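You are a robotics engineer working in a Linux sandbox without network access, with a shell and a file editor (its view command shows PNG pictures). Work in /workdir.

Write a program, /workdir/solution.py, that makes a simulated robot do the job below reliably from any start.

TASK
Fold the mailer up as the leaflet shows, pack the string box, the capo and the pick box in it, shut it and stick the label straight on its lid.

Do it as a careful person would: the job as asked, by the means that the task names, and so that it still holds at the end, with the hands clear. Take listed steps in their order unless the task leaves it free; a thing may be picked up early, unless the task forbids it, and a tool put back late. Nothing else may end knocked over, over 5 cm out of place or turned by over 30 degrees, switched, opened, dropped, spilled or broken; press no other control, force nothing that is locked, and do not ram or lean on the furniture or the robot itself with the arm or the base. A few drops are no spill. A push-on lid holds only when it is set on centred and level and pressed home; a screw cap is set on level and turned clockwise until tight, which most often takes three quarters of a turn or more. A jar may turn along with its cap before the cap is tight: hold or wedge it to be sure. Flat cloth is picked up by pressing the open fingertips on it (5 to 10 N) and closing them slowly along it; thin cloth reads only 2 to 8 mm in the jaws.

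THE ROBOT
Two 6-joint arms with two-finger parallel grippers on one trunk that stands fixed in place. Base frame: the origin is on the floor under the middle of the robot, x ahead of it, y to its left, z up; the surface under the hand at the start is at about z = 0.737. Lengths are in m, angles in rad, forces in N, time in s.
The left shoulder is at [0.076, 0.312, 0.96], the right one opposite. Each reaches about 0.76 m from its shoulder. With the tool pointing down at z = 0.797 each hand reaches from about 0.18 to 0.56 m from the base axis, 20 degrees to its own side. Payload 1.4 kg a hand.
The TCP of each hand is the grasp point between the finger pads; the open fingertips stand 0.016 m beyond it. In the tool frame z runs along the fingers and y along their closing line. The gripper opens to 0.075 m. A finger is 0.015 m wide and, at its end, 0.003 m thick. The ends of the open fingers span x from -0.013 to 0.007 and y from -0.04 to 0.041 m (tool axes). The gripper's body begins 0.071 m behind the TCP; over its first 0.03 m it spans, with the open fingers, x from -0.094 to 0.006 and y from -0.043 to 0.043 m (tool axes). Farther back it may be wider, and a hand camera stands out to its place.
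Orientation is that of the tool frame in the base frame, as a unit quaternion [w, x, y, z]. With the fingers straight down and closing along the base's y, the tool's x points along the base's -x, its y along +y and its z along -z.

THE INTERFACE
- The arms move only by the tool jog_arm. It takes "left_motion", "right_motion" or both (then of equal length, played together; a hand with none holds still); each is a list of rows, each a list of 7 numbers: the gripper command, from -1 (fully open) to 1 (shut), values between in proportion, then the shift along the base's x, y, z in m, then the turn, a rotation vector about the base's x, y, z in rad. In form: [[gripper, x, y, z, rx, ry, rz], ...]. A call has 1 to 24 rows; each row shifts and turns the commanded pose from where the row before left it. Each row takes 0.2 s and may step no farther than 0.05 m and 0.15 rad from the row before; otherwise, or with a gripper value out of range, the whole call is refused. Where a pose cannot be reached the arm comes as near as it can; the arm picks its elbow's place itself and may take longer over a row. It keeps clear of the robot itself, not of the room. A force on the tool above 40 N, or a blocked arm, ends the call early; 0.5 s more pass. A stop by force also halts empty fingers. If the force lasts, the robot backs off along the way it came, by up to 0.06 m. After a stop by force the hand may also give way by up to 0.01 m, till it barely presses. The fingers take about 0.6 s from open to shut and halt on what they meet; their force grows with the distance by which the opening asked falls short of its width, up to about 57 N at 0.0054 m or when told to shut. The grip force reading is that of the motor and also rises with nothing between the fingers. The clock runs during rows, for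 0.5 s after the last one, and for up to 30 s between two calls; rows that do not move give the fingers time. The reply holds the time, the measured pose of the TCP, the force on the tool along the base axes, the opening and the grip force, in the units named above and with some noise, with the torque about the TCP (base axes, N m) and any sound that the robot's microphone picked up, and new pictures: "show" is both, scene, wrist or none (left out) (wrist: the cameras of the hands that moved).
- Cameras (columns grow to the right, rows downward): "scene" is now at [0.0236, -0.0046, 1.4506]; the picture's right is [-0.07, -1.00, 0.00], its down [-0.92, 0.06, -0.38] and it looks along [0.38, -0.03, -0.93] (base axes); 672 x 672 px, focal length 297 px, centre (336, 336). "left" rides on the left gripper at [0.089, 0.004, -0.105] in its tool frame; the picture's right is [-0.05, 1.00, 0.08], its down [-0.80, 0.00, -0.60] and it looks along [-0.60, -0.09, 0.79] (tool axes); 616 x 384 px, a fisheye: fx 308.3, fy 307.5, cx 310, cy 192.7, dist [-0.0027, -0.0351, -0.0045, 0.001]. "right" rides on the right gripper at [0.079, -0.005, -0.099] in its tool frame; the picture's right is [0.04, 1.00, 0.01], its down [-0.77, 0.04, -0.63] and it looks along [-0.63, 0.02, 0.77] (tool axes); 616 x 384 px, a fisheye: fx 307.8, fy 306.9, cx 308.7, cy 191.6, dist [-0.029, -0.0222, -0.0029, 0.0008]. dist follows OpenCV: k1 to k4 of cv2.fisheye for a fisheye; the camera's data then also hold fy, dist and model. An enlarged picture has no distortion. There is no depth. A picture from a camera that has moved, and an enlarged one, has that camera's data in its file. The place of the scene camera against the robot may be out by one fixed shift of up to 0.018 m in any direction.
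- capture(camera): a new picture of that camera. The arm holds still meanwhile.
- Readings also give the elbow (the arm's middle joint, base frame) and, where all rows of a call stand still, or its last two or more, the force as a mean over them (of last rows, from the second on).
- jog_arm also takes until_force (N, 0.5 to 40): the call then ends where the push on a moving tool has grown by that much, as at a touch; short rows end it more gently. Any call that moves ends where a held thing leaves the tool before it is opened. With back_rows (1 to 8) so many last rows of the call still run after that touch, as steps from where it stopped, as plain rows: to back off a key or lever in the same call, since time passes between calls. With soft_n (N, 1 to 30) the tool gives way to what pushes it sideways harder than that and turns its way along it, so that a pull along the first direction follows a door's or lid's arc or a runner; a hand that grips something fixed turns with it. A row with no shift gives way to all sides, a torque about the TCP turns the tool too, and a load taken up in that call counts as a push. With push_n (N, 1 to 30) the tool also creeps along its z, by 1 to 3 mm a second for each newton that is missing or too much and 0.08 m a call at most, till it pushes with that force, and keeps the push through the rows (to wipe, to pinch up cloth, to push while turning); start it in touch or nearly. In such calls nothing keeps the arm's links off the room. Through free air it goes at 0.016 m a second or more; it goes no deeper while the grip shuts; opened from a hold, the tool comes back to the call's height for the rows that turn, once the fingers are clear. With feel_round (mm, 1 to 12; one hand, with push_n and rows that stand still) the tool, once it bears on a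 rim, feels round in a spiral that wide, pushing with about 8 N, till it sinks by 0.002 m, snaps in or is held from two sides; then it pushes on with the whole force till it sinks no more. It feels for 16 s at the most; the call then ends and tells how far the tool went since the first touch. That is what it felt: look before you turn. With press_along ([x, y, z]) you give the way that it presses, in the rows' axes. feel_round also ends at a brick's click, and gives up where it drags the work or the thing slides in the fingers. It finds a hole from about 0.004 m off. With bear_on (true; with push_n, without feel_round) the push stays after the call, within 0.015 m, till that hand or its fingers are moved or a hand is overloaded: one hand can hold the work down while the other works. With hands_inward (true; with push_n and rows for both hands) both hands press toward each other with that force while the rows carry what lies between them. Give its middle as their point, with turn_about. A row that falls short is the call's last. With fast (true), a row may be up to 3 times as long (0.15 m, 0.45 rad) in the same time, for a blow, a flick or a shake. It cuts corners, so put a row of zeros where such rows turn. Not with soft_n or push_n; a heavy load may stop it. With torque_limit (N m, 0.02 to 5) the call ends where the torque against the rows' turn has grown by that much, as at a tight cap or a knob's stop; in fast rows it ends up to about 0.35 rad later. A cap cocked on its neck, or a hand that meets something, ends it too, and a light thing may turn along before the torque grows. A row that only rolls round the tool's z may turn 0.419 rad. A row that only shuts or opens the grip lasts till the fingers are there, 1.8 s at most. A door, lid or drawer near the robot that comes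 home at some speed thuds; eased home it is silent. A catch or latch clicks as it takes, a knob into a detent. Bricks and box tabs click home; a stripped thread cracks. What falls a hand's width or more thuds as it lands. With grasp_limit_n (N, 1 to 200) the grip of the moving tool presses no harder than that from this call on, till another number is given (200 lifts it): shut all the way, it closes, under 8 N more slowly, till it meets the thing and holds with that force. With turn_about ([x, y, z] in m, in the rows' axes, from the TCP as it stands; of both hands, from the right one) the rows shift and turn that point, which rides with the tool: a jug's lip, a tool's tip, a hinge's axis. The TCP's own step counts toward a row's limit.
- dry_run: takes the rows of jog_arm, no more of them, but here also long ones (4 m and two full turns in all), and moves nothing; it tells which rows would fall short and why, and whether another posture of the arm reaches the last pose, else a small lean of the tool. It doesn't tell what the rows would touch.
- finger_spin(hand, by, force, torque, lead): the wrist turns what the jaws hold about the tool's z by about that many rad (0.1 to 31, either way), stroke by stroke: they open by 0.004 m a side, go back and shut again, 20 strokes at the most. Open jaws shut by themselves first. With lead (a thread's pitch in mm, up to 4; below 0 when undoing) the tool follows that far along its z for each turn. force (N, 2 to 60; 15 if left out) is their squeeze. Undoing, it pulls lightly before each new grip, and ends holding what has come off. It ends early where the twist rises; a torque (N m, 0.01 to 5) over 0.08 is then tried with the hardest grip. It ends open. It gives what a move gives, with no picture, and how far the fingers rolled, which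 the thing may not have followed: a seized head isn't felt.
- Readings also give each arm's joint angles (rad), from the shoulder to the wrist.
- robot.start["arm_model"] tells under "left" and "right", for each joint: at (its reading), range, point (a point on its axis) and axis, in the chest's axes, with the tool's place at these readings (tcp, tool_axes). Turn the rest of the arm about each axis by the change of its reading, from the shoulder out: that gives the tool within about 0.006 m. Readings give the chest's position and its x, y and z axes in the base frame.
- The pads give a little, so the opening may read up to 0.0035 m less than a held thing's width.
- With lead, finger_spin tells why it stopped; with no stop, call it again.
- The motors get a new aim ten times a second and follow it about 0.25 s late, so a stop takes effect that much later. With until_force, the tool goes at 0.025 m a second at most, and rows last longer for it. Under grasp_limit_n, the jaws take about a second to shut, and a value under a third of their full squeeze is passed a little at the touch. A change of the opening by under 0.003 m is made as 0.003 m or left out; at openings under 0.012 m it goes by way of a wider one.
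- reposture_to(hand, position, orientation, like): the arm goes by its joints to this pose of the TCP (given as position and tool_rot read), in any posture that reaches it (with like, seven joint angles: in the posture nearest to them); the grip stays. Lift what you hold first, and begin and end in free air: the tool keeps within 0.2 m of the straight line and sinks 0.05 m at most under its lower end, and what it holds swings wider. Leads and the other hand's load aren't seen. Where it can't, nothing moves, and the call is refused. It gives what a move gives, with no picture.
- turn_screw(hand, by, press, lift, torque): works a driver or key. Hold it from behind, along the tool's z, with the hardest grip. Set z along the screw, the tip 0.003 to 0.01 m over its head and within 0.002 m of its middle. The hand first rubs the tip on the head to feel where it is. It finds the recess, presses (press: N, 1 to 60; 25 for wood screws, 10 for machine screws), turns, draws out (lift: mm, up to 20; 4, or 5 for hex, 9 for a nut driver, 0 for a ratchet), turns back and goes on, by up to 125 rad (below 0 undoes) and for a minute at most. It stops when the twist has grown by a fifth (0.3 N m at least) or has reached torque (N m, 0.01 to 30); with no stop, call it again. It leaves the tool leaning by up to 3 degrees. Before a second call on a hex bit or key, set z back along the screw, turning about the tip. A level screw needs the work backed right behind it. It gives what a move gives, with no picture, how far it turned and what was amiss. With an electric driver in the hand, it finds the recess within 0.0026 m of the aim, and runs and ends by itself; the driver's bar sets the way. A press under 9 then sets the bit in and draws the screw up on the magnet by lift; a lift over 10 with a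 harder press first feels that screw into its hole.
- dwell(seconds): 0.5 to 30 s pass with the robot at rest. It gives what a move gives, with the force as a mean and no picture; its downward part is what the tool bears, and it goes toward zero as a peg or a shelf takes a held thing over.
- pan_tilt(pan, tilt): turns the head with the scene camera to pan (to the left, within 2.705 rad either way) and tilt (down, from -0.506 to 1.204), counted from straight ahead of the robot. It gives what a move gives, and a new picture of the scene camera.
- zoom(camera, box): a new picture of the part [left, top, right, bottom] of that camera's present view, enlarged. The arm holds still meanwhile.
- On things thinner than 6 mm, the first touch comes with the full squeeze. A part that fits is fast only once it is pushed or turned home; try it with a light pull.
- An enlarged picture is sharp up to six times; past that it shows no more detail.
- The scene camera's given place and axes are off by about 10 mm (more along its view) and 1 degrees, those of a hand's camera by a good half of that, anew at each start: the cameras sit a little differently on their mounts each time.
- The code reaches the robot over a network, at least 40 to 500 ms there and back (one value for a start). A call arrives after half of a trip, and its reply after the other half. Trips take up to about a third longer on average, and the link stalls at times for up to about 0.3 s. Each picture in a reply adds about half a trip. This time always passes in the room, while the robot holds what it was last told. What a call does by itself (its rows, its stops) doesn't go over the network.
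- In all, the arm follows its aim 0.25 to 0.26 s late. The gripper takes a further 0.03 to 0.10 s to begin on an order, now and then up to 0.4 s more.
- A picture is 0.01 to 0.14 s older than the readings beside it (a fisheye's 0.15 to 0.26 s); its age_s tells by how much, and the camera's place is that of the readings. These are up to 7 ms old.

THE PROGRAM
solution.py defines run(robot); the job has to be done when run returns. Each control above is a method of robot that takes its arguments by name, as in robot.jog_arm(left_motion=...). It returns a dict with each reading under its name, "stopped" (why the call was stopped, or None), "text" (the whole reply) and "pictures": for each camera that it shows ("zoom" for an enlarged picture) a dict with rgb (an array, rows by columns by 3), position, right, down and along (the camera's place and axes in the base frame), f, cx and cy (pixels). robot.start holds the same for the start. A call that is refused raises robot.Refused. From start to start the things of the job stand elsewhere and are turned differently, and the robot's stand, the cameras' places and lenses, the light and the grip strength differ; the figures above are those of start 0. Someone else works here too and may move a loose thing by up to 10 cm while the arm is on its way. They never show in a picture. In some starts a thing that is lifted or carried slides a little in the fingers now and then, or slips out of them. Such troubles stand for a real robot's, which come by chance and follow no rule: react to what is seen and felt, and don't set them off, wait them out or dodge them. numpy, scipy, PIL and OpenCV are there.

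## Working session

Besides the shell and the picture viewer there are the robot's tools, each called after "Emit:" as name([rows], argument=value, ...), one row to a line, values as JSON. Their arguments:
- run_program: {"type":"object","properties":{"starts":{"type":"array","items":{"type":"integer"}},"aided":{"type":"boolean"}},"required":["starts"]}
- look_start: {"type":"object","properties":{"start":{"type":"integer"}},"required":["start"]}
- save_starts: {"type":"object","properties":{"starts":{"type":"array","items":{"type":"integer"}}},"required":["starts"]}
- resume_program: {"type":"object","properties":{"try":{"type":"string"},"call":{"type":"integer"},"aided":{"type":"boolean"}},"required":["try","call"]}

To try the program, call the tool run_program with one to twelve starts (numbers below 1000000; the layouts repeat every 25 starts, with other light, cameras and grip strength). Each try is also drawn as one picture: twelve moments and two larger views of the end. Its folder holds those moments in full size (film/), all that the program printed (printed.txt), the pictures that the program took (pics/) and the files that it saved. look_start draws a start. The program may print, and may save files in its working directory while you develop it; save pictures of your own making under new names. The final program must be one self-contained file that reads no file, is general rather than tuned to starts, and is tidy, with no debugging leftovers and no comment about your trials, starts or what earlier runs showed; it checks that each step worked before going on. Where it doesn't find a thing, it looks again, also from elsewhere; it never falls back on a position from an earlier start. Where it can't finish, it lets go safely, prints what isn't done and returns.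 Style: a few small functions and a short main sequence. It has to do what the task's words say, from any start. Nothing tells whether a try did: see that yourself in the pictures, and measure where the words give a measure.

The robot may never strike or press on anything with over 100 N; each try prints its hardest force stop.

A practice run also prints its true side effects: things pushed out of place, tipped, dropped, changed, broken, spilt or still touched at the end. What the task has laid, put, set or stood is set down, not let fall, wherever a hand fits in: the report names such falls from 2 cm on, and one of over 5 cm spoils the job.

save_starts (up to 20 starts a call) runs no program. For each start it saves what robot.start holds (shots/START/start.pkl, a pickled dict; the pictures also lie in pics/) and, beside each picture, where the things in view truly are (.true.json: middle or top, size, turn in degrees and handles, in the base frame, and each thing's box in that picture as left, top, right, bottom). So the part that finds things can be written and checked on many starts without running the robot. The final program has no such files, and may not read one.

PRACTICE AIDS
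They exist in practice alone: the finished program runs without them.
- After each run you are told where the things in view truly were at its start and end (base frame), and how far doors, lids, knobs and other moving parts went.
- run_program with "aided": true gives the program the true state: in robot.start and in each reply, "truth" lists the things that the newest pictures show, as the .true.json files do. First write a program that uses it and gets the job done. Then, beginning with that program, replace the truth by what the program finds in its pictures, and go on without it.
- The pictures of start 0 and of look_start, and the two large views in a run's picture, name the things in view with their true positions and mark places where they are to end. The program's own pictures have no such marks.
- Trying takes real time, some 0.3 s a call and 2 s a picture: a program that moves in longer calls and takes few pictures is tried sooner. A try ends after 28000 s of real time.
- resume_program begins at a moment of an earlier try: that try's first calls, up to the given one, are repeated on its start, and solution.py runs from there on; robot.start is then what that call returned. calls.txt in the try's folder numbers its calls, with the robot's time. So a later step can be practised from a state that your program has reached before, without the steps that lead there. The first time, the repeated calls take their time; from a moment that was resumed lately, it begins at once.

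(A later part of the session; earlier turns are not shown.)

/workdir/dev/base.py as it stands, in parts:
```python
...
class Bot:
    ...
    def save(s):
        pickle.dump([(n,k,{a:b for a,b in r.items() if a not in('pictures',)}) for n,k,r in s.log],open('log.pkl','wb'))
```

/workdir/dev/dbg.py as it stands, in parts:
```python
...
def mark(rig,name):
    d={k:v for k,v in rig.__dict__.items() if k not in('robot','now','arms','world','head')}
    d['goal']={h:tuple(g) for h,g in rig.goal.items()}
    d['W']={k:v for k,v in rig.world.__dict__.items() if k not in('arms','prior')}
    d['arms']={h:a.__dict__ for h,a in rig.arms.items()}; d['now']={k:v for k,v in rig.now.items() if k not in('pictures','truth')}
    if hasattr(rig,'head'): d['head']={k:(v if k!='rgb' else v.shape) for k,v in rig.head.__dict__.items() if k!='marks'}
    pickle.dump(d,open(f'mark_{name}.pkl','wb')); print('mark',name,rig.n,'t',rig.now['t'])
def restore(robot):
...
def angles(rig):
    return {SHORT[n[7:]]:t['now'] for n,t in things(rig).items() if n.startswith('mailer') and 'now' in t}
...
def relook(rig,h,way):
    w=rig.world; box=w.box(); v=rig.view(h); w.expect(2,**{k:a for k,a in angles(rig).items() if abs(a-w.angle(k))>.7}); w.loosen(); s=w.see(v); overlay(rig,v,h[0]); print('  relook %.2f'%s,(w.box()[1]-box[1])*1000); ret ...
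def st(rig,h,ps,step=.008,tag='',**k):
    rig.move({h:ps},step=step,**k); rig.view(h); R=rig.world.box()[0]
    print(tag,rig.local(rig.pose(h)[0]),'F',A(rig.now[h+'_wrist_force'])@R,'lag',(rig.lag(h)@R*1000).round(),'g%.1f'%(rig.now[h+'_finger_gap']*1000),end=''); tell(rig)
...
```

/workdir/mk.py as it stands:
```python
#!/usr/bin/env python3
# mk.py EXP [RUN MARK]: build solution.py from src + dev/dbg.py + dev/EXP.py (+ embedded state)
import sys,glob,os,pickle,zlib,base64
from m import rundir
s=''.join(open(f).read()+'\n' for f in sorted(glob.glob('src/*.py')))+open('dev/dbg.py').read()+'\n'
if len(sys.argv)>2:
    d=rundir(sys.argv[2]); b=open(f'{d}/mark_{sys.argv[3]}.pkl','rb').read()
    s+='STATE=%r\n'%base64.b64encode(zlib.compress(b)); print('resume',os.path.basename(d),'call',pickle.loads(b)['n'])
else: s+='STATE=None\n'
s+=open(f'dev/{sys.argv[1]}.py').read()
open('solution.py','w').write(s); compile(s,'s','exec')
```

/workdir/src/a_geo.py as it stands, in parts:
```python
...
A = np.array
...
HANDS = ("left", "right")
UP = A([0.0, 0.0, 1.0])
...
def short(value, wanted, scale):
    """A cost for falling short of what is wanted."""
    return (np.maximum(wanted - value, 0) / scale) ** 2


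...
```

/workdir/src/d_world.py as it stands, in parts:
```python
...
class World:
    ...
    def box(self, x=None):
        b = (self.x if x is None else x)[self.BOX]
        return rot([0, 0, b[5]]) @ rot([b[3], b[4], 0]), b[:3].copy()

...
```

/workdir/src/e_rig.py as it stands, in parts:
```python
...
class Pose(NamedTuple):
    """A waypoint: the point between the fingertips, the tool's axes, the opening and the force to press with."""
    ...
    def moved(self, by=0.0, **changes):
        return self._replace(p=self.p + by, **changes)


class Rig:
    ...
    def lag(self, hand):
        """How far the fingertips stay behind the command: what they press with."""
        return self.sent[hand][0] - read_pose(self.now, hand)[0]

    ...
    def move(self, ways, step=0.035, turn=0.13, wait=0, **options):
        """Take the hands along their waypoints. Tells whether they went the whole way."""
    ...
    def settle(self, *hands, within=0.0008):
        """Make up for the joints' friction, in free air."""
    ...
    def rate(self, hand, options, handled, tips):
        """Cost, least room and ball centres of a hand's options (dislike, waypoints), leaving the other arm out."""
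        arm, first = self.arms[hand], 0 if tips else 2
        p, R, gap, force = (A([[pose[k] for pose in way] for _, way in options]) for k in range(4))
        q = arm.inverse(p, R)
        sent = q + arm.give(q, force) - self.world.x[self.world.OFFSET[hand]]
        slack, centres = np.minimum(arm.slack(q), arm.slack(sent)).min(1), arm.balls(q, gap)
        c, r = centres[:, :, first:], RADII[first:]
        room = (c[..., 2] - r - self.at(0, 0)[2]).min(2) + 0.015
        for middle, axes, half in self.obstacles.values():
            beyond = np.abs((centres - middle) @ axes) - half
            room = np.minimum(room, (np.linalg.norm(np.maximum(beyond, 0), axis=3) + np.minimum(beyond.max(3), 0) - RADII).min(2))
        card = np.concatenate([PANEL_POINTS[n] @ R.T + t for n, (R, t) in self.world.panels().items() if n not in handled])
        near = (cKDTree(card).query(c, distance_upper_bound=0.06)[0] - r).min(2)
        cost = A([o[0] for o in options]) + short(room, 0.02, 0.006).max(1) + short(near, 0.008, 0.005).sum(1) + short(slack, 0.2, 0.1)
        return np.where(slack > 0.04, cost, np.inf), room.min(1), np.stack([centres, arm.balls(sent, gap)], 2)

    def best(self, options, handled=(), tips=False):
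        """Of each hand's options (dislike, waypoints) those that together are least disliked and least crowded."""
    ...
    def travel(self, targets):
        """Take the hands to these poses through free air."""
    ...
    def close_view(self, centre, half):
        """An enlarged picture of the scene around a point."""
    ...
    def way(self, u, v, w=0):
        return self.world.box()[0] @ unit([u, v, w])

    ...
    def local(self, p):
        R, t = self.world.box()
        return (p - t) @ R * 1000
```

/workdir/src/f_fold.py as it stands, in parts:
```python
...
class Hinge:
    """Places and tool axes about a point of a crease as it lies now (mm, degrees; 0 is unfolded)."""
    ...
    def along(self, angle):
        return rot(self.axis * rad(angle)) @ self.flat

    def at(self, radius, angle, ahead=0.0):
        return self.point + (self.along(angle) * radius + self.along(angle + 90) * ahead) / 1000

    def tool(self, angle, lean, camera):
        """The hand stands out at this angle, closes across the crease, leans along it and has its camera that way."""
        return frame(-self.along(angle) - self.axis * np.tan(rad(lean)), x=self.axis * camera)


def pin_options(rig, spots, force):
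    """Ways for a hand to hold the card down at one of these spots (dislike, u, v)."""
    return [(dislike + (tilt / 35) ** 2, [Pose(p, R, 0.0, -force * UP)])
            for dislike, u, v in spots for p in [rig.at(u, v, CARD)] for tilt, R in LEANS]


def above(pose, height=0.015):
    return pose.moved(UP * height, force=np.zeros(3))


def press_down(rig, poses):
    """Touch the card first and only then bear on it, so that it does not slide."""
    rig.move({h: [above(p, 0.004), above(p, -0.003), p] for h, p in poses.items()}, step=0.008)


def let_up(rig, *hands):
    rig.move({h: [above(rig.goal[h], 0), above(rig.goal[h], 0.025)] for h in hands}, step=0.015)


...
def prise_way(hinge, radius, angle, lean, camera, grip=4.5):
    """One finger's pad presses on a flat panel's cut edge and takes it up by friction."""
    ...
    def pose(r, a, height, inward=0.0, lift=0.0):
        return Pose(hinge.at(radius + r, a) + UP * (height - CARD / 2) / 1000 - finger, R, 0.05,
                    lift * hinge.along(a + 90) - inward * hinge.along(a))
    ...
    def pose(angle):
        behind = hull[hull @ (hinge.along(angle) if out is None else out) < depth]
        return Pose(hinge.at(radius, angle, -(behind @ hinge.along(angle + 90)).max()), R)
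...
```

Emit:
resume_program(try="030_start13", call=36, aided=true)

```text
start 13: the program ran to its end; ended at 91 s after 26 calls; force stops 0; side effects: none; picture: runs/032_start13/film.png
truly, at the start (base frame, m): mailer middle [0.399, 0.083, 0.751], turned -89.0 degrees; string box middle [0.335, 0.376, 0.764], turned -79.0 degrees; mailer inside top [0.403, 0.083, 0.753], turned -89.0 degrees; capo middle [0.419, 0.398, 0.765], turned -76.0 degrees; pick box middle [0.491, 0.401, 0.765], turned -145.0 degrees; label middle [0.572, -0.274, 0.825], turned -74.0 degrees; mailer right front ear middle [0.313, -0.04, 0.751], turned to -0.0 degrees (shut 90.0, open 0.0); mailer left inner wall middle [0.397, 0.27, 0.751], turned to 0.0 degrees (shut 90.0, open 0.0); mailer left wall top middle [0.398, 0.24, 0.751], turned to 0.0 degrees (shut 90.0, open 0.0); mailer front wall middle [0.31, 0.082, 0.751], turned to 0.0 degrees (shut 90.0, open 0.0); mailer left front ear middle [0.31, 0.204, 0.751], turned to -0.0 degrees (shut 90.0, open 0.0); mailer left outer wall middle [0.398, 0.209, 0.751], turned to 0.0 degrees (shut 90.0, open 0.0); spares tray middle [0.419, 0.398, 0.755], turned -76.0 degrees; mailer right outer wall middle [0.4, -0.043, 0.751], turned to 0.0 degrees (shut 90.0, open 0.0); mailer right wall top middle [0.401, -0.074, 0.751], turned to 0.0 degrees (shut 90.0, open 0.0); mailer right inner wall middle [0.401, -0.104, 0.751], turned to 0.0 degrees (shut 90.0, open 0.0)
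truly, at the end (base frame, m): mailer middle [0.427, 0.037, 0.751], turned -89.0 degrees; string box middle [0.335, 0.376, 0.764], turned -79.0 degrees; mailer inside top [0.431, 0.037, 0.753], turned -89.0 degrees; capo middle [0.419, 0.398, 0.765], turned -76.0 degrees; pick box middle [0.491, 0.401, 0.765], turned -145.0 degrees; label middle [0.572, -0.274, 0.825], turned -74.0 degrees; mailer back wall middle [0.516, 0.038, 0.751], turned to -0.0 degrees (shut 90.0, open 0.0); mailer lid middle [0.603, 0.04, 0.751], turned to 0.0 degrees (shut 90.0, open 0.0); mailer left back ear middle [0.512, 0.16, 0.751], turned to 0.0 degrees (shut 90.0, open 0.0); mailer front wall middle [0.338, 0.035, 0.751], turned to 0.8 degrees (shut 90.0, open 0.0); mailer left outer wall middle [0.424, 0.163, 0.751], turned to 0.4 degrees (shut 90.0, open 0.0); mailer right back ear middle [0.517, -0.084, 0.751], turned to 0.0 degrees (shut 90.0, open 0.0); mailer left front ear middle [0.337, 0.157, 0.751], turned to -0.0 degrees (shut 90.0, open 0.0); mailer left lid wing middle [0.603, 0.147, 0.751], turned to 0.0 degrees (shut 90.0, open 0.0); mailer right outer wall middle [0.429, -0.089, 0.751], turned to 0.5 degrees (shut 90.0, open 0.0); mailer right lid wing middle [0.607, -0.067, 0.751], turned to 0.0 degrees (shut 90.0, open 0.0)
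truly, parts that move: mailer right front ear turns from 90 (shut) to 0 (open) degrees: -0 at the start, -0 to -0 on the way, 0 at the end; mailer left inner wall turns from 90 (shut) to 0 (open) degrees: 0 at the start, 0 to 0 on the way, -0 at the end; mailer left wall top turns from 90 (shut) to 0 (open) degrees: 0 at the start, 0 to 0.1 on the way, 0 at the end; mailer front wall turns from 90 (shut) to 0 (open) degrees: 0 at the start, 0 to 0.8 on the way, 0.8 at the end; mailer left front ear turns from 90 (shut) to 0 (open) degrees: -0 at the start, -0 to -0 on the way, -0 at the end; mailer left outer wall turns from 90 (shut) to 0 (open) degrees: 0 at the start, 0 to 0.6 on the way, 0.4 at the end; mailer right outer wall turns from 90 (shut) to 0 (open) degrees: 0 at the start, 0 to 0.5 on the way, 0.5 at the end; mailer right wall top turns from 90 (shut) to 0 (open) degrees: 0 at the start, 0 to 0 on the way, 0 at the end
  plan cost 2.0 room 19 0.2s l d0.4 [-28 -99  26] tilt 12@-149 cam@179 | r d1.5 [-28  76   3] tilt 43@0 cam@-67
38  r at [-25.4  75.7  -0.7] lag [ 39.3 -33.3 -77.9] F [-0.7  1.6 15.2] gap 0.0
  relook 0.97 [-0.4 -0.2  0.2]
    44 13 box [427  37 751] yaw -89 tilt 0 front=1
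      seen 0.95 [422.9  32.4 751.2] -90.0
 [-22.1 -52.7  73.7] F [ 0.   0.2 -0.5] lag [-2.  4.  5.] g49.9    46  box [427  37 751] yaw -89 tilt 0 front=1
 [-26.6 -37.9 103.7] F [-0.4 -0.7 -1.3] lag [0. 2. 2.] g49.9    48  box [427  37 751] yaw -89 tilt 0 front=1
 [-28.5 -19.8 128.7] F [-1.5 -1.1 -0.3] lag [ 0.  2. -1.] g49.9    50  box [427  37 751] yaw -89 tilt 0 front=1
    51 held box [427  37 751] yaw -89 tilt 0 front=1
      seen 0.90 [423.   32.3 751.2] -90.0
 [-26.1 -35.9 103.7] F [0.5 0.5 0.9] lag [-0.  0.  2.] g49.9    53  box [427  37 751] yaw -89 tilt 0 front=1
 [-24.  -48.   79.4] F [-0.1  0.7  1.1] lag [ 0. -1. -1.] g49.9    55  box [427  37 751] yaw -89 tilt 0 front=1
 [-29.  -92.1  73. ] F [0.3 0.4 0. ] lag [-1.  0.  1.] g49.9    57  box [427  37 751] yaw -89 tilt 0 front=1
    58 free box [427  37 751] yaw -89 tilt 0 front=1
      seen 0.94 [423.   32.3 751.2] -90.0
 [ -29.4 -107.1   97.2] F [-0.1  0.3  0. ] lag [-0.  0.  3.] g49.9    60  box [427  37 751] yaw -89 tilt 0 front=1
    62 down box [427  37 751] yaw -89 tilt 0 front=1
      seen 0.87 [422.9  31.9 751.2] -90.0
mark A 62 t 90.3
```

```bash
cd /workdir && python3 - <<'E'
import glob
from PIL import Image
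fs=sorted(glob.glob('runs/031_start13/pics/*left.png')); print(len(fs))
M=Image.new('RGB',(1600,800))
for k,f in enumerate(fs[1:9]):
    M.paste(Image.open(f).crop((240,150,320,230)).resize((400,400),Image.BICUBIC),(k%4*400,k//4*400))
M.save('/tmp/a.png')
E
```

```text
17
```

View /tmp/a.png

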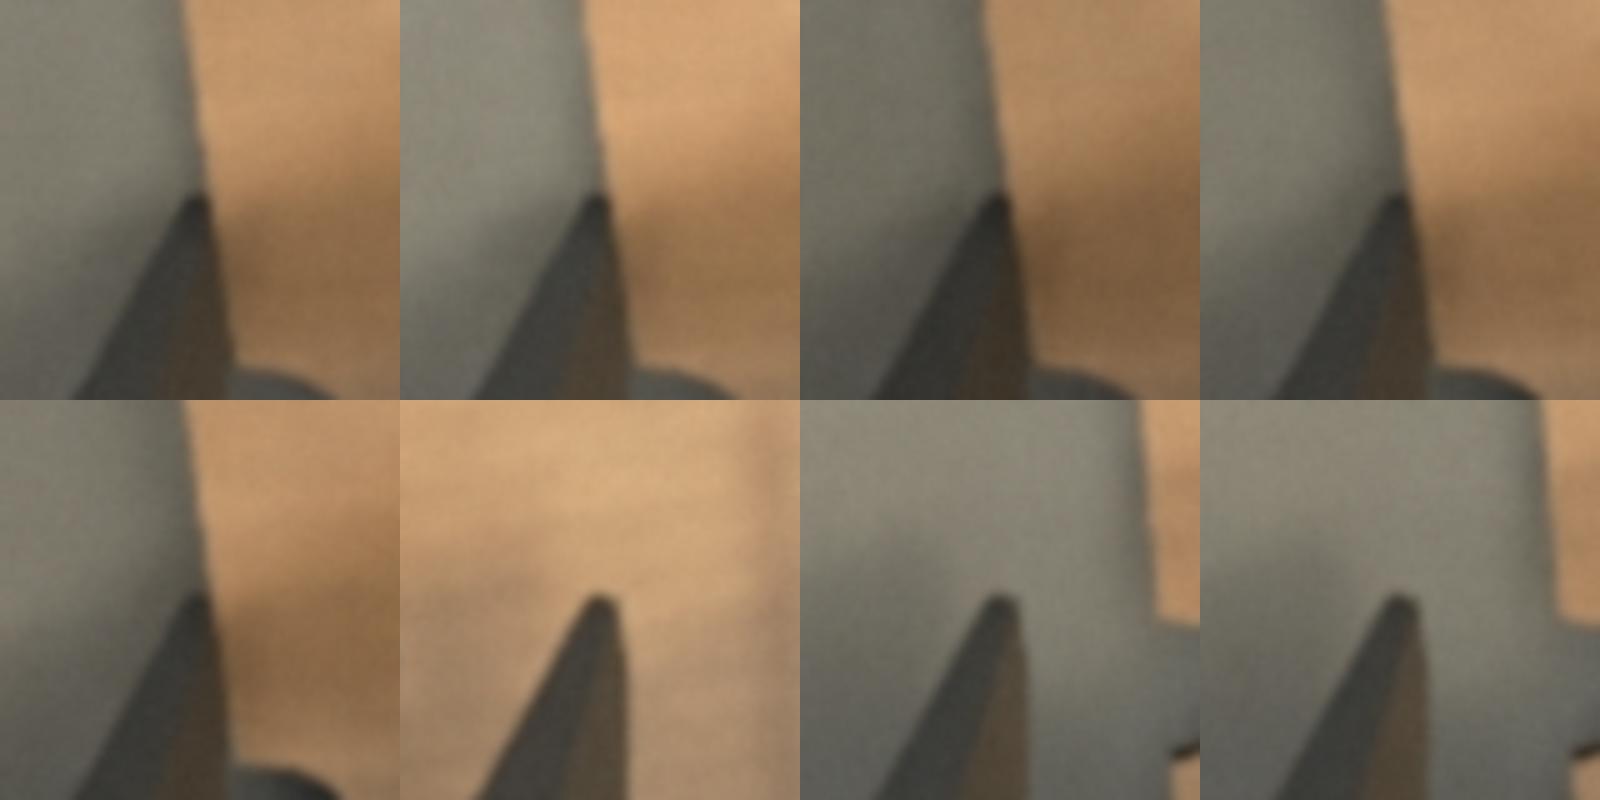

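```bash
cd /workdir && cat > dev/x7.py <<'E'
def run(robot):
    rig=restore(robot); w=rig.world; L,R=HANDS
    ways=rig.best({L:[(0,prise_way(Hinge(rig,'back',-28,-1),177.8,30,0,1))],R:pin_options(rig,[(abs(u+28)/15,u,76) for u in(-28,-15,0)],15)},handled=['front','fearL','fearR'])
    pin=ways[R][0]; way=ways[L]
    rig.travel({R:above(pin),L:way[0]}); press_down(rig,{R:pin}); mark(rig,'pinned')
    def tip():
        p,Rr=rig.pose(L); return min((rig.local(p+s*Rr[:,1]*rig.goal[L].gap/2) for s in(1,-1)),key=lambda x:x[1])
    def rep(pic=True):
        if pic: rig.close_view(rig.at(0,20),.17)
        return f"{tip()} F{(A(rig.now['left_wrist_force'])@w.box()[0])} lag{(rig.lag(L)@w.box()[0]*1000).round()}"+(f" front={angles(rig).get('front',-9):.1f} back={angles(rig).get('back',-9):.1f}" if pic else '')
    for tilt,f in((6,4.5),(2,6)):
        relook(rig,L,[]); H=Hinge(rig,'back',-28,-1); Rr=H.tool(90-tilt,0,1); fin=Rr[:,1]*np.sign(Rr[:,1]@H.flat)*.025
        P=lambda r,a,h,i=0,d=0:Pose(H.at(r+122.8,a)+UP*(h-1.4)/1000-fin,Rr,.05,-i*H.along(a)-d*H.along(a+90))
        rig.move({L:[P(62,0,20),P(59,0,4)]}); rig.settle(L,within=.0012)
        rig.move({L:[P(59,0,-2),P(59,0,-1,0,1.5),P(54,0,-1,f,1.5)]},step=.004); print(f,rep(False))
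        for a,l in((0,-.5),(1,0),(2,.3),(4,.5),(6,.7),(8,1),(11,1),(15,1),(20,1),(30,1),(40,1)):
            rig.move({L:[P(53,a,0,f,-l)]},step=.004); print('  ',a,rep())
            if np.hypot(*(tip()[1:]-[61.4,0]))<167: break
        rig.move({L:[P(70,a,0),P(70,0,30)]}); print('free',rep())
        if angles(rig).get('back',0)>3: break
E
./mk.py x7 030 slid && python3 dev/mock.py 13 | grep -E "plan|mock|ERR|!"
```

```text
resume 030_start13 call 36
  plan cost 3.0 room 19 0.1s l d0.0 [-28 -99  25] tilt 6@-90 cam@-180 | r d2.5 [-28  76   3] tilt 55@0 cam@-72
mock calls 16 t 15.2
```

Emit:
resume_program(try="030_start13", call=36, aided=true)

```text
start 13: the program ran to its end; ended at 116 s after 58 calls; force stops 0; side effects: pa mailer back is still touched; picture: runs/033_start13/film.png
truly, at the start (base frame, m): mailer middle [0.399, 0.083, 0.751], turned -89.0 degrees; string box middle [0.335, 0.376, 0.764], turned -79.0 degrees; mailer inside top [0.403, 0.083, 0.753], turned -89.0 degrees; capo middle [0.419, 0.398, 0.765], turned -76.0 degrees; pick box middle [0.491, 0.401, 0.765], turned -145.0 degrees; label middle [0.572, -0.274, 0.825], turned -74.0 degrees; mailer right front ear middle [0.313, -0.04, 0.751], turned to -0.0 degrees (shut 90.0, open 0.0); mailer left inner wall middle [0.397, 0.27, 0.751], turned to 0.0 degrees (shut 90.0, open 0.0); mailer left wall top middle [0.398, 0.24, 0.751], turned to 0.0 degrees (shut 90.0, open 0.0); mailer front wall middle [0.31, 0.082, 0.751], turned to 0.0 degrees (shut 90.0, open 0.0); mailer left front ear middle [0.31, 0.204, 0.751], turned to -0.0 degrees (shut 90.0, open 0.0); mailer left outer wall middle [0.398, 0.209, 0.751], turned to 0.0 degrees (shut 90.0, open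 0.0); spares tray middle [0.419, 0.398, 0.755], turned -76.0 degrees; mailer right outer wall middle [0.4, -0.043, 0.751], turned to 0.0 degrees (shut 90.0, open 0.0); mailer right wall top middle [0.401, -0.074, 0.751], turned to 0.0 degrees (shut 90.0, open 0.0); mailer right inner wall middle [0.401, -0.104, 0.751], turned to 0.0 degrees (shut 90.0, open 0.0)
truly, at the end (base frame, m): mailer middle [0.427, 0.037, 0.753], turned -89.0 degrees; string box middle [0.335, 0.376, 0.764], turned -79.0 degrees; mailer inside top [0.431, 0.037, 0.754], turned -89.0 degrees; capo middle [0.419, 0.398, 0.765], turned -76.0 degrees; pick box middle [0.491, 0.401, 0.765], turned -145.0 degrees; label middle [0.572, -0.274, 0.825], turned -74.0 degrees; mailer back wall middle [0.516, 0.039, 0.751], turned to 1.6 degrees (shut 90.0, open 0.0); mailer front wall middle [0.338, 0.036, 0.755], turned to 0.2 degrees (shut 90.0, open 0.0); mailer lid middle [0.603, 0.04, 0.751], turned to 0.2 degrees (shut 90.0, open 0.0); mailer left front ear middle [0.337, 0.158, 0.755], turned to -0.0 degrees (shut 90.0, open 0.0); mailer left back ear middle [0.512, 0.161, 0.751], turned to 0.0 degrees (shut 90.0, open 0.0); mailer right back ear middle [0.516, -0.084, 0.751], turned to 0.0 degrees (shut 90.0, open 0.0); mailer left outer wall middle [0.425, 0.163, 0.753], turned to 0.2 degrees (shut 90.0, open 0.0); mailer left lid wing middle [0.603, 0.147, 0.751], turned to 0.0 degrees (shut 90.0, open 0.0); mailer right front ear middle [0.341, -0.086, 0.755], turned to -0.0 degrees (shut 90.0, open 0.0); mailer right lid wing middle [0.606, -0.067, 0.751], turned to 0.0 degrees (shut 90.0, open 0.0)
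truly, parts that move: mailer right front ear turns from 90 (shut) to 0 (open) degrees: -0 at the start, -0 to -0 on the way, -0 at the end; mailer left inner wall turns from 90 (shut) to 0 (open) degrees: 0 at the start, 0 to 0 on the way, -0 at the end; mailer left wall top turns from 90 (shut) to 0 (open) degrees: 0 at the start, 0 to 0.1 on the way, 0 at the end; mailer front wall turns from 90 (shut) to 0 (open) degrees: 0 at the start, 0 to 5 on the way, 0.2 at the end; mailer left front ear turns from 90 (shut) to 0 (open) degrees: -0 at the start, -0.1 to -0 on the way, -0 at the end; mailer left outer wall turns from 90 (shut) to 0 (open) degrees: 0 at the start, 0 to 1.4 on the way, 0.2 at the end; mailer right outer wall turns from 90 (shut) to 0 (open) degrees: 0 at the start, 0 to 1.4 on the way, 0.2 at the end; mailer right wall top turns from 90 (shut) to 0 (open) degrees: 0 at the start, 0 to 0 on the way, 0 at the end
  plan cost 3.0 room 19 0.1s l d0.0 [-28 -99  25] tilt 6@-90 cam@-180 | r d2.5 [-28  76   3] tilt 55@0 cam@-72
mark pinned 38 t 66.6
  relook 0.96 [-0.2 -1.5  0. ]
4.5 [ -27.  -113.     0.9] F[ 1.5 -3.8 -0.5] lag[ 6. 24.  4.]
   0 [ -27.1 -112.9    0.9] F[-0.3 -4.9  0.9] lag[ 6. 27.  7.] front=-0.0 back=0.0
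   1 [ -27.  -113.     2.2] F[-0.4 -4.4 -0.1] lag[ 7. 27. 10.] front=-0.0 back=0.4
   2 [ -27.  -112.7    4.1] F[ 0.4 -2.5 -1. ] lag[ 7. 28. 12.] front=-0.0 back=1.0
   4 [ -27.4 -112.7   11. ] F[ 0.1 -4.9 -0.5] lag[ 7. 28. 11.] front=0.3 back=3.0
   6 [ -27.2 -112.2   17.1] F[ 0.3 -3.4 -0.2] lag[ 7. 28. 11.] front=1.0 back=4.9
   8 [ -27.5 -111.4   22.8] F[-0.8 -5.3 -1. ] lag[ 7. 28. 12.] front=1.6 back=6.6
   11 [ -27.7 -110.1   31.1] F[-0.4 -4.6 -0.5] lag[ 7. 28. 12.] front=2.5 back=8.9
   15 [ -27.4 -107.7   42.7] F[-0.8 -3.7 -1.3] lag[ 6. 28. 12.] front=3.7 back=12.2
   20 [-23.4 -81.1  62.5] F[0.6 0.  0.5] lag[1. 5. 3.] front=0.3 back=0.1
free [ -29.1 -131.2   33.1] F[ 0.6 -0.5 -0.2] lag[ 0. -1. -2.] front=0.3 back=0.1
  relook 0.95 [-0.6 -1.3  0. ]
6 [ -26.5 -111.8    1.2] F[ 1.6 -5.2  2.8] lag[ 7. 35.  3.]
   0 [ -26.5 -111.8    1.2] F[-0.3 -6.3  1.7] lag[ 7. 38.  6.] front=0.4 back=-0.0
   1 [ -26.7 -111.7    2.4] F[ 0.  -5.8  0.1] lag[ 8. 38.  9.] front=0.5 back=0.3
   2 [ -26.4 -111.8    3.9] F[ 0.7 -6.1 -0.6] lag[ 8. 39. 11.] front=0.5 back=0.9
   4 [ -26.7 -111.3    8. ] F[ 0.6 -4.2 -0.3] lag[ 8. 38. 13.] front=0.5 back=2.1
   6 [ -26.9 -110.8   14.4] F[ 0.4 -4.7 -1.5] lag[ 8. 38. 13.] front=0.6 back=4.1
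   8 [ -26.9 -110.2   20.5] F[-0.3 -5.9 -0.8] lag[ 7. 39. 13.] front=1.3 back=5.8
   11 [ -27.  -109.    28.4] F[-0.2 -6.  -0.7] lag[ 7. 38. 14.] front=2.2 back=8.3
   15 [ -27.1 -106.7   39.8] F[ 0.2 -4.9  0.3] lag[ 6. 38. 13.] front=3.5 back=11.6
   20 [ -27.4 -103.5   52.9] F[-0.3 -5.2 -0.1] lag[ 6. 38. 12.] front=5.0 back=15.4
   30 [-25.8 -63.9  83.4] F[ 0.5 -0.7  0.3] lag[3. 7. 4.] front=0.2 back=1.6
free [ -28.1 -130.4   30. ] F[-1.2  0.4  1.1] lag[-1. -1. -2.] front=0.2 back=1.6
```

```bash
cd /workdir && head -30 runs/021_start7/printed.txt | cut -c1-170; head -40 runs/020_start7/printed.txt | cut -c1-170
```

```text
every row is in reach ['stopped', 'text', 'every row is in reach', 'truth', 'pictures']
every row is in reach ['stopped', 'text', 'every row is in reach', 'truth', 'pictures']
39  r at [51.3 80.3  0.4] lag [ 17.1 -15.5 -28.3] F [0.8 1.3 9. ] gap 0.0
    44 held box [344  10 736] yaw -88 tilt 0 bearL=29
    46 free box [344  10 736] yaw -88 tilt 0 bearL=10
48 100 l at [-100.5   80.6   44.5] lag [ 9.6  0.6 -6.7] F [0.1 0.2 0.8] gap 0.0
    49 held 0 box [344  10 736] yaw -88 tilt 0 bearL=90
    51 free box [344  10 736] yaw -88 tilt 0 bearL=44
52 100 l at [-95.   80.9  37.3] lag [4.1 0.3 0.4] F [-1.9 -2.9 -0.3] gap 0.0
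    53 held 0 box [344  10 736] yaw -88 tilt 0 bearL=95
    55 free box [344  10 736] yaw -88 tilt 0 bearL=48
57 100 l at [-93.9  81.6  37.6] lag [ 3.  -0.4  0.1] F [-0.3 -0.8  0.2] gap 0.0
    58 held 5 box [344  10 736] yaw -88 tilt 0 bearL=96
    60 free box [344  10 736] yaw -88 tilt 0 bearL=55
62 100 l at [-94.4  81.5  37.1] lag [ 3.5 -0.3  0.5] F [-1.  -0.8 -1.4] gap 0.0
    63 held 20 box [344  10 736] yaw -88 tilt 0 bearL=96
    65 free box [344  10 736] yaw -88 tilt 0 bearL=56
68 100 l at [-93.8  80.   38.4] lag [ 2.8  1.2 -0.8] F [-1.  -0.6 -1. ] gap 0.0
    69 held 60 box [344  10 736] yaw -88 tilt 0 bearL=96
    71 free box [344  10 736] yaw -88 tilt 0 bearL=56
    73 free 5 box [344  10 736] yaw -88 tilt 0 bearL=56
    75 free 20 box [344  10 736] yaw -88 tilt 0 bearL=56
    78 free 60 box [344  10 736] yaw -88 tilt 0 bearL=56
```

```bash
cd /workdir && cat > dev/x7.py <<'E'
def run(robot):
    rig=restore(robot); w=rig.world; L,R=HANDS
    for name,place,rad_,top,leans,spots,hd in(('outerL',0,114.6,14,(0,-10,10),[(0,-20,0),(.5,20,0)],['outerL','topL','innerL']),('wingL',180,45.8,35,(-20,-30,-40),[(abs(v-180)/30,u,v) for u in(-30,10,50) for v in(135,160)],['wingL'])):
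        opts=[((lean/20)**2,prise_way(Hinge(rig,name,place),rad_,top,lean,-1,4)) for lean in leans]
        ways=rig.best({L:opts,R:pin_options(rig,spots,12)},handled=hd)
        pin=ways[R][0]; way=ways[L]
        rig.travel({R:above(pin),L:way[0]}); press_down(rig,{R:pin})
        way=relook(rig,L,way); rig.move({L:way[:2]}); rig.settle(L,within=.0012)
        st(rig,L,way[2:6],.004)
        for p in way[6:]: st(rig,L,[p],.006)
        st(rig,L,way[8:4:-1],.006,'back')
        st(rig,L,[way[1],way[0]],.006,'free'); let_up(rig,R); mark(rig,name)
E
./mk.py x7 030 slid && python3 dev/mock.py 13 | grep -E "plan|mock|ERR|!"
```

```text
resume 030_start13 call 36
  plan cost 0.1 room 19 0.1s l d0.0 [-195    0   25] tilt 6@-180 cam@-90 | r d0.0 [-20   0   3] tilt 0@-180 cam@-120
  plan cost 1.9 room 19 0.1s l d1.0 [-115  180   27] tilt 21@-106 cam@-88 | r d0.9 [ 50 160   3] tilt 15@-60 cam@-150
mock calls 38 t 34.19999999999999
```

Emit:
resume_program(try="030_start13", call=36, aided=true)

```text
start 13: the program crashed; ended at 84 s after 19 calls; force stops 0; side effects: none; picture: runs/034_start13/film.png
truly, at the start (base frame, m): mailer middle [0.399, 0.083, 0.751], turned -89.0 degrees; string box middle [0.335, 0.376, 0.764], turned -79.0 degrees; mailer inside top [0.403, 0.083, 0.753], turned -89.0 degrees; capo middle [0.419, 0.398, 0.765], turned -76.0 degrees; pick box middle [0.491, 0.401, 0.765], turned -145.0 degrees; label middle [0.572, -0.274, 0.825], turned -74.0 degrees; mailer right front ear middle [0.313, -0.04, 0.751], turned to -0.0 degrees (shut 90.0, open 0.0); mailer left inner wall middle [0.397, 0.27, 0.751], turned to 0.0 degrees (shut 90.0, open 0.0); mailer left wall top middle [0.398, 0.24, 0.751], turned to 0.0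 degrees (shut 90.0, open 0.0); mailer front wall middle [0.31, 0.082, 0.751], turned to 0.0 degrees (shut 90.0, open 0.0); mailer left front ear middle [0.31, 0.204, 0.751], turned to -0.0 degrees (shut 90.0, open 0.0); mailer left outer wall middle [0.398, 0.209, 0.751], turned to 0.0 degrees (shut 90.0, open 0.0); spares tray middle [0.419, 0.398, 0.755], turned -76.0 degrees; mailer right outer wall middle [0.4, -0.043, 0.751], turned to 0.0 degrees (shut 90.0, open 0.0); mailer right wall top middle [0.401, -0.074, 0.751], turned to 0.0 degrees (shut 90.0, open 0.0); mailer right inner wall middle [0.401, -0.104, 0.751], turned to 0.0 degrees (shut 90.0, open 0.0)
truly, at the end (base frame, m): mailer middle [0.427, 0.037, 0.751], turned -89.0 degrees; string box middle [0.335, 0.376, 0.764], turned -79.0 degrees; mailer inside top [0.431, 0.037, 0.753], turned -89.0 degrees; capo middle [0.419, 0.398, 0.765], turned -76.0 degrees; pick box middle [0.491, 0.401, 0.765], turned -145.0 degrees; label middle [0.572, -0.274, 0.825], turned -74.0 degrees; mailer left inner wall middle [0.423, 0.224, 0.754], turned to 1.2 degrees (shut 90.0, open 0.0); mailer left wall top middle [0.424, 0.194, 0.752], turned to 1.1 degrees (shut 90.0, open 0.0); mailer left outer wall middle [0.424, 0.163, 0.752], turned to 0.9 degrees (shut 90.0, open 0.0); mailer front wall middle [0.338, 0.035, 0.751], turned to 0.0 degrees (shut 90.0, open 0.0); mailer back wall middle [0.516, 0.039, 0.751], turned to 0.0 degrees (shut 90.0, open 0.0); mailer left front ear middle [0.337, 0.157, 0.751], turned to 0.0 degrees (shut 90.0, open 0.0); mailer left back ear middle [0.512, 0.161, 0.751], turned to 0.0 degrees (shut 90.0, open 0.0); mailer right outer wall middle [0.429, -0.089, 0.751],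 turned to 0.1 degrees (shut 90.0, open 0.0); spares tray middle [0.419, 0.398, 0.755], turned -76.0 degrees; mailer right front ear middle [0.341, -0.087, 0.751], turned to 0.0 degrees (shut 90.0, open 0.0)
truly, parts that move: mailer right front ear turns from 90 (shut) to 0 (open) degrees: -0 at the start, -0 to -0 on the way, 0 at the end; mailer left inner wall turns from 90 (shut) to 0 (open) degrees: 0 at the start, 0 to 5 on the way, 1.2 at the end; mailer left wall top turns from 90 (shut) to 0 (open) degrees: 0 at the start, 0 to 5.6 on the way, 1.1 at the end; mailer front wall turns from 90 (shut) to 0 (open) degrees: 0 at the start, 0 to 0 on the way, 0 at the end; mailer left front ear turns from 90 (shut) to 0 (open) degrees: -0 at the start, -0 to -0 on the way, 0 at the end; mailer left outer wall turns from 90 (shut) to 0 (open) degrees: 0 at the start, 0 to 7 on the way, 0.9 at the end; mailer right outer wall turns from 90 (shut) to 0 (open) degrees: 0 at the start, 0 to 0.1 on the way, 0.1 at the end; mailer right wall top turns from 90 (shut) to 0 (open) degrees: 0 at the start, 0 to 0 on the way, 0 at the end
  plan cost 0.1 room 19 0.1s l d0.0 [-195    0   25] tilt 6@-180 cam@-90 | r d0.0 [-20   0   3] tilt 0@-180 cam@-120
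  relook 0.92 [1.2 0.4 0.1]
 [-184.     0.5    5. ] F [-3.2  1.4 -0.8] lag [18.  2.  5.] g50.2    42  box [427  37 751] yaw -89 tilt 0 outerL=1
 [-183.8    0.2    9.3] F [-3.1  0.1  0. ] lag [18.  2.  6.] g50.2    44  box [427  37 751] yaw -89 tilt 0 topL=1 outerL=3
 [-183.4    0.2   13.3] F [-4.2  0.8  0. ] lag [18.  2.  7.] g50.2    46  box [427  37 751] yaw -89 tilt 0 innerL=2 topL=2 outerL=4
 [-182.5    0.1   20.2] F [-3.8 -0.5 -0.8] lag [19.  2.  7.] g50.2    48  box [427  37 751] yaw -89 tilt 0 innerL=3 topL=4 outerL=6
 [-181.3    0.3   26.9] F [-3.5  1.  -0.6] lag [19.  1.  6.] g50.2    50  box [427  37 751] yaw -89 tilt 0 innerL=5 topL=6 outerL=7
back [-183.9    0.4    9.8] F [-3.5  0.3 -0.1] lag [18.  2.  1.] g50.2    52  box [427  37 751] yaw -89 tilt 0 innerL=3 topL=3 outerL=1
free [-193.3   -0.1   21.2] F [ 1.6 -0.2 -0.6] lag [-2.  0.  3.] g49.9    54  box [427  37 751] yaw -89 tilt 0 innerL=1 topL=1 outerL=1
mark outerL 55 t 83.7
  plan cost 1.9 room 19 0.1s l d1.0 [-115  180   27] tilt 21@-106 cam@-88 | r d0.9 [ 50 160   3] tilt 15@-60 cam@-150
Traceback (most recent call last):
  File "solution.py", line 919, in run
    rig.travel({R:above(pin),L:way[0]}); press_down(rig,{R:pin})
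    ~~~~~~~~~~^^^^^^^^^^^^^^^^^^^^^^^^^
  File "solution.py", line 694, in travel
    if not self.move(self.best({h: list(ways(h)) for h in targets}, tips=True), step=0.045, turn=0.145):
                     ~~~~~~~~~^^^^^^^^^^^^^^^^^^^^^^^^^^^^^^^^^^^^^^^^^^^^^^^^
  File "solution.py", line 900, in _b
    t=time.process_time(); w=_best(self,options,*a,**k); c,room,ch=self.verdict
                             ~~~~~^^^^^^^^^^^^^^^^^^^^^
  File "solution.py", line 680, in best
    raise Trouble("the arms have no room for this move")
<run_path>.Trouble: the arms have no room for this move
```

```bash
cd /workdir && python3 - <<'E'
s=open('src/f_fold.py').read()
s=s.replace("[Pose(p, R, 0.0, -force * UP)])","[Pose(p + 0.02 * UP, R), Pose(p, R, 0.0, -force * UP)])").replace("above(rig.goal[h], 0.025)","above(rig.goal[h], 0.02)")
open('src/f_fold.py','w').write(s)
s=open('src/e_rig.py').read()
s=s.replace("short(slack, 0.2, 0.1)","short(slack, 0.2, 0.07)").replace("slack > 0.04","slack > 0.01")
open('src/e_rig.py','w').write(s)
E
cat > dev/x7.py <<'E'
def run(robot):
    rig=restore(robot); w=rig.world; L,R=HANDS
    for name,place,rad_,top,leans,spots,hd in(('wingL',180,45.8,22,(-20,-30,-40),[(abs(v-180)/30,u,v) for u in(-30,10,50) for v in(135,160)],['wingL']),):
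        opts=[((lean/20)**2,prise_way(Hinge(rig,name,place),rad_,top,lean,-1,4)) for lean in leans]
        ways=rig.best({L:opts,R:pin_options(rig,spots,12)},handled=hd)
        pin=ways[R][1]; way=ways[L]
        rig.travel({R:above(pin),L:way[0]}); press_down(rig,{R:pin})
        way=relook(rig,L,way); rig.move({L:way[:2]}); rig.settle(L,within=.0012)
        st(rig,L,way[2:6],.004)
        for p in way[6:]: st(rig,L,[p],.006)
        st(rig,L,way[8:4:-1],.006,'back')
        st(rig,L,[way[1],way[0]],.006,'free'); let_up(rig,R); mark(rig,name)
    for name,place,rad_,top,leans,spots,hd in(('bearL',82,57.2,60,(0,-10,-20),[(abs(v-80)/30,u,v) for u in(-50,-30,10) for v in(45,)],['bearL']),):
        opts=[((lean/20)**2,prise_way(Hinge(rig,name,place),rad_,top,lean,-1,3.5)) for lean in leans]
        ways=rig.best({L:opts,R:pin_options(rig,spots,12)},handled=hd)
        pin=ways[R][1]; way=ways[L]
        rig.travel({R:above(pin),L:way[0]}); press_down(rig,{R:pin})
        way=relook(rig,L,way); rig.move({L:way[:2]}); rig.settle(L,within=.0012)
        st(rig,L,way[2:6],.004)
        for p in way[6:]: st(rig,L,[p],.006)
        st(rig,L,[way[-1].moved(rig.way(-1,0,1)*.02,force=np.zeros(3))],.006,'free'); mark(rig,name)
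E
./mk.py x7 034 outerL && python3 dev/mock.py 13 | grep -E "plan|mock|ERR|!"
```

```text
resume 034_start13 call 55
  plan cost 2.5 room 19 0.2s l d1.0 [-115  180   27] tilt 21@-106 cam@-88 | r d1.4 [ 50 160  23] tilt 30@-90 cam@-124
  plan cost 1.4 room 19 0.1s l d0.0 [-134   82   25] tilt 6@180 cam@-90 | r d1.4 [10 45 23] tilt 15@-30 cam@-120
mock calls 35 t 27.600000000000005
```

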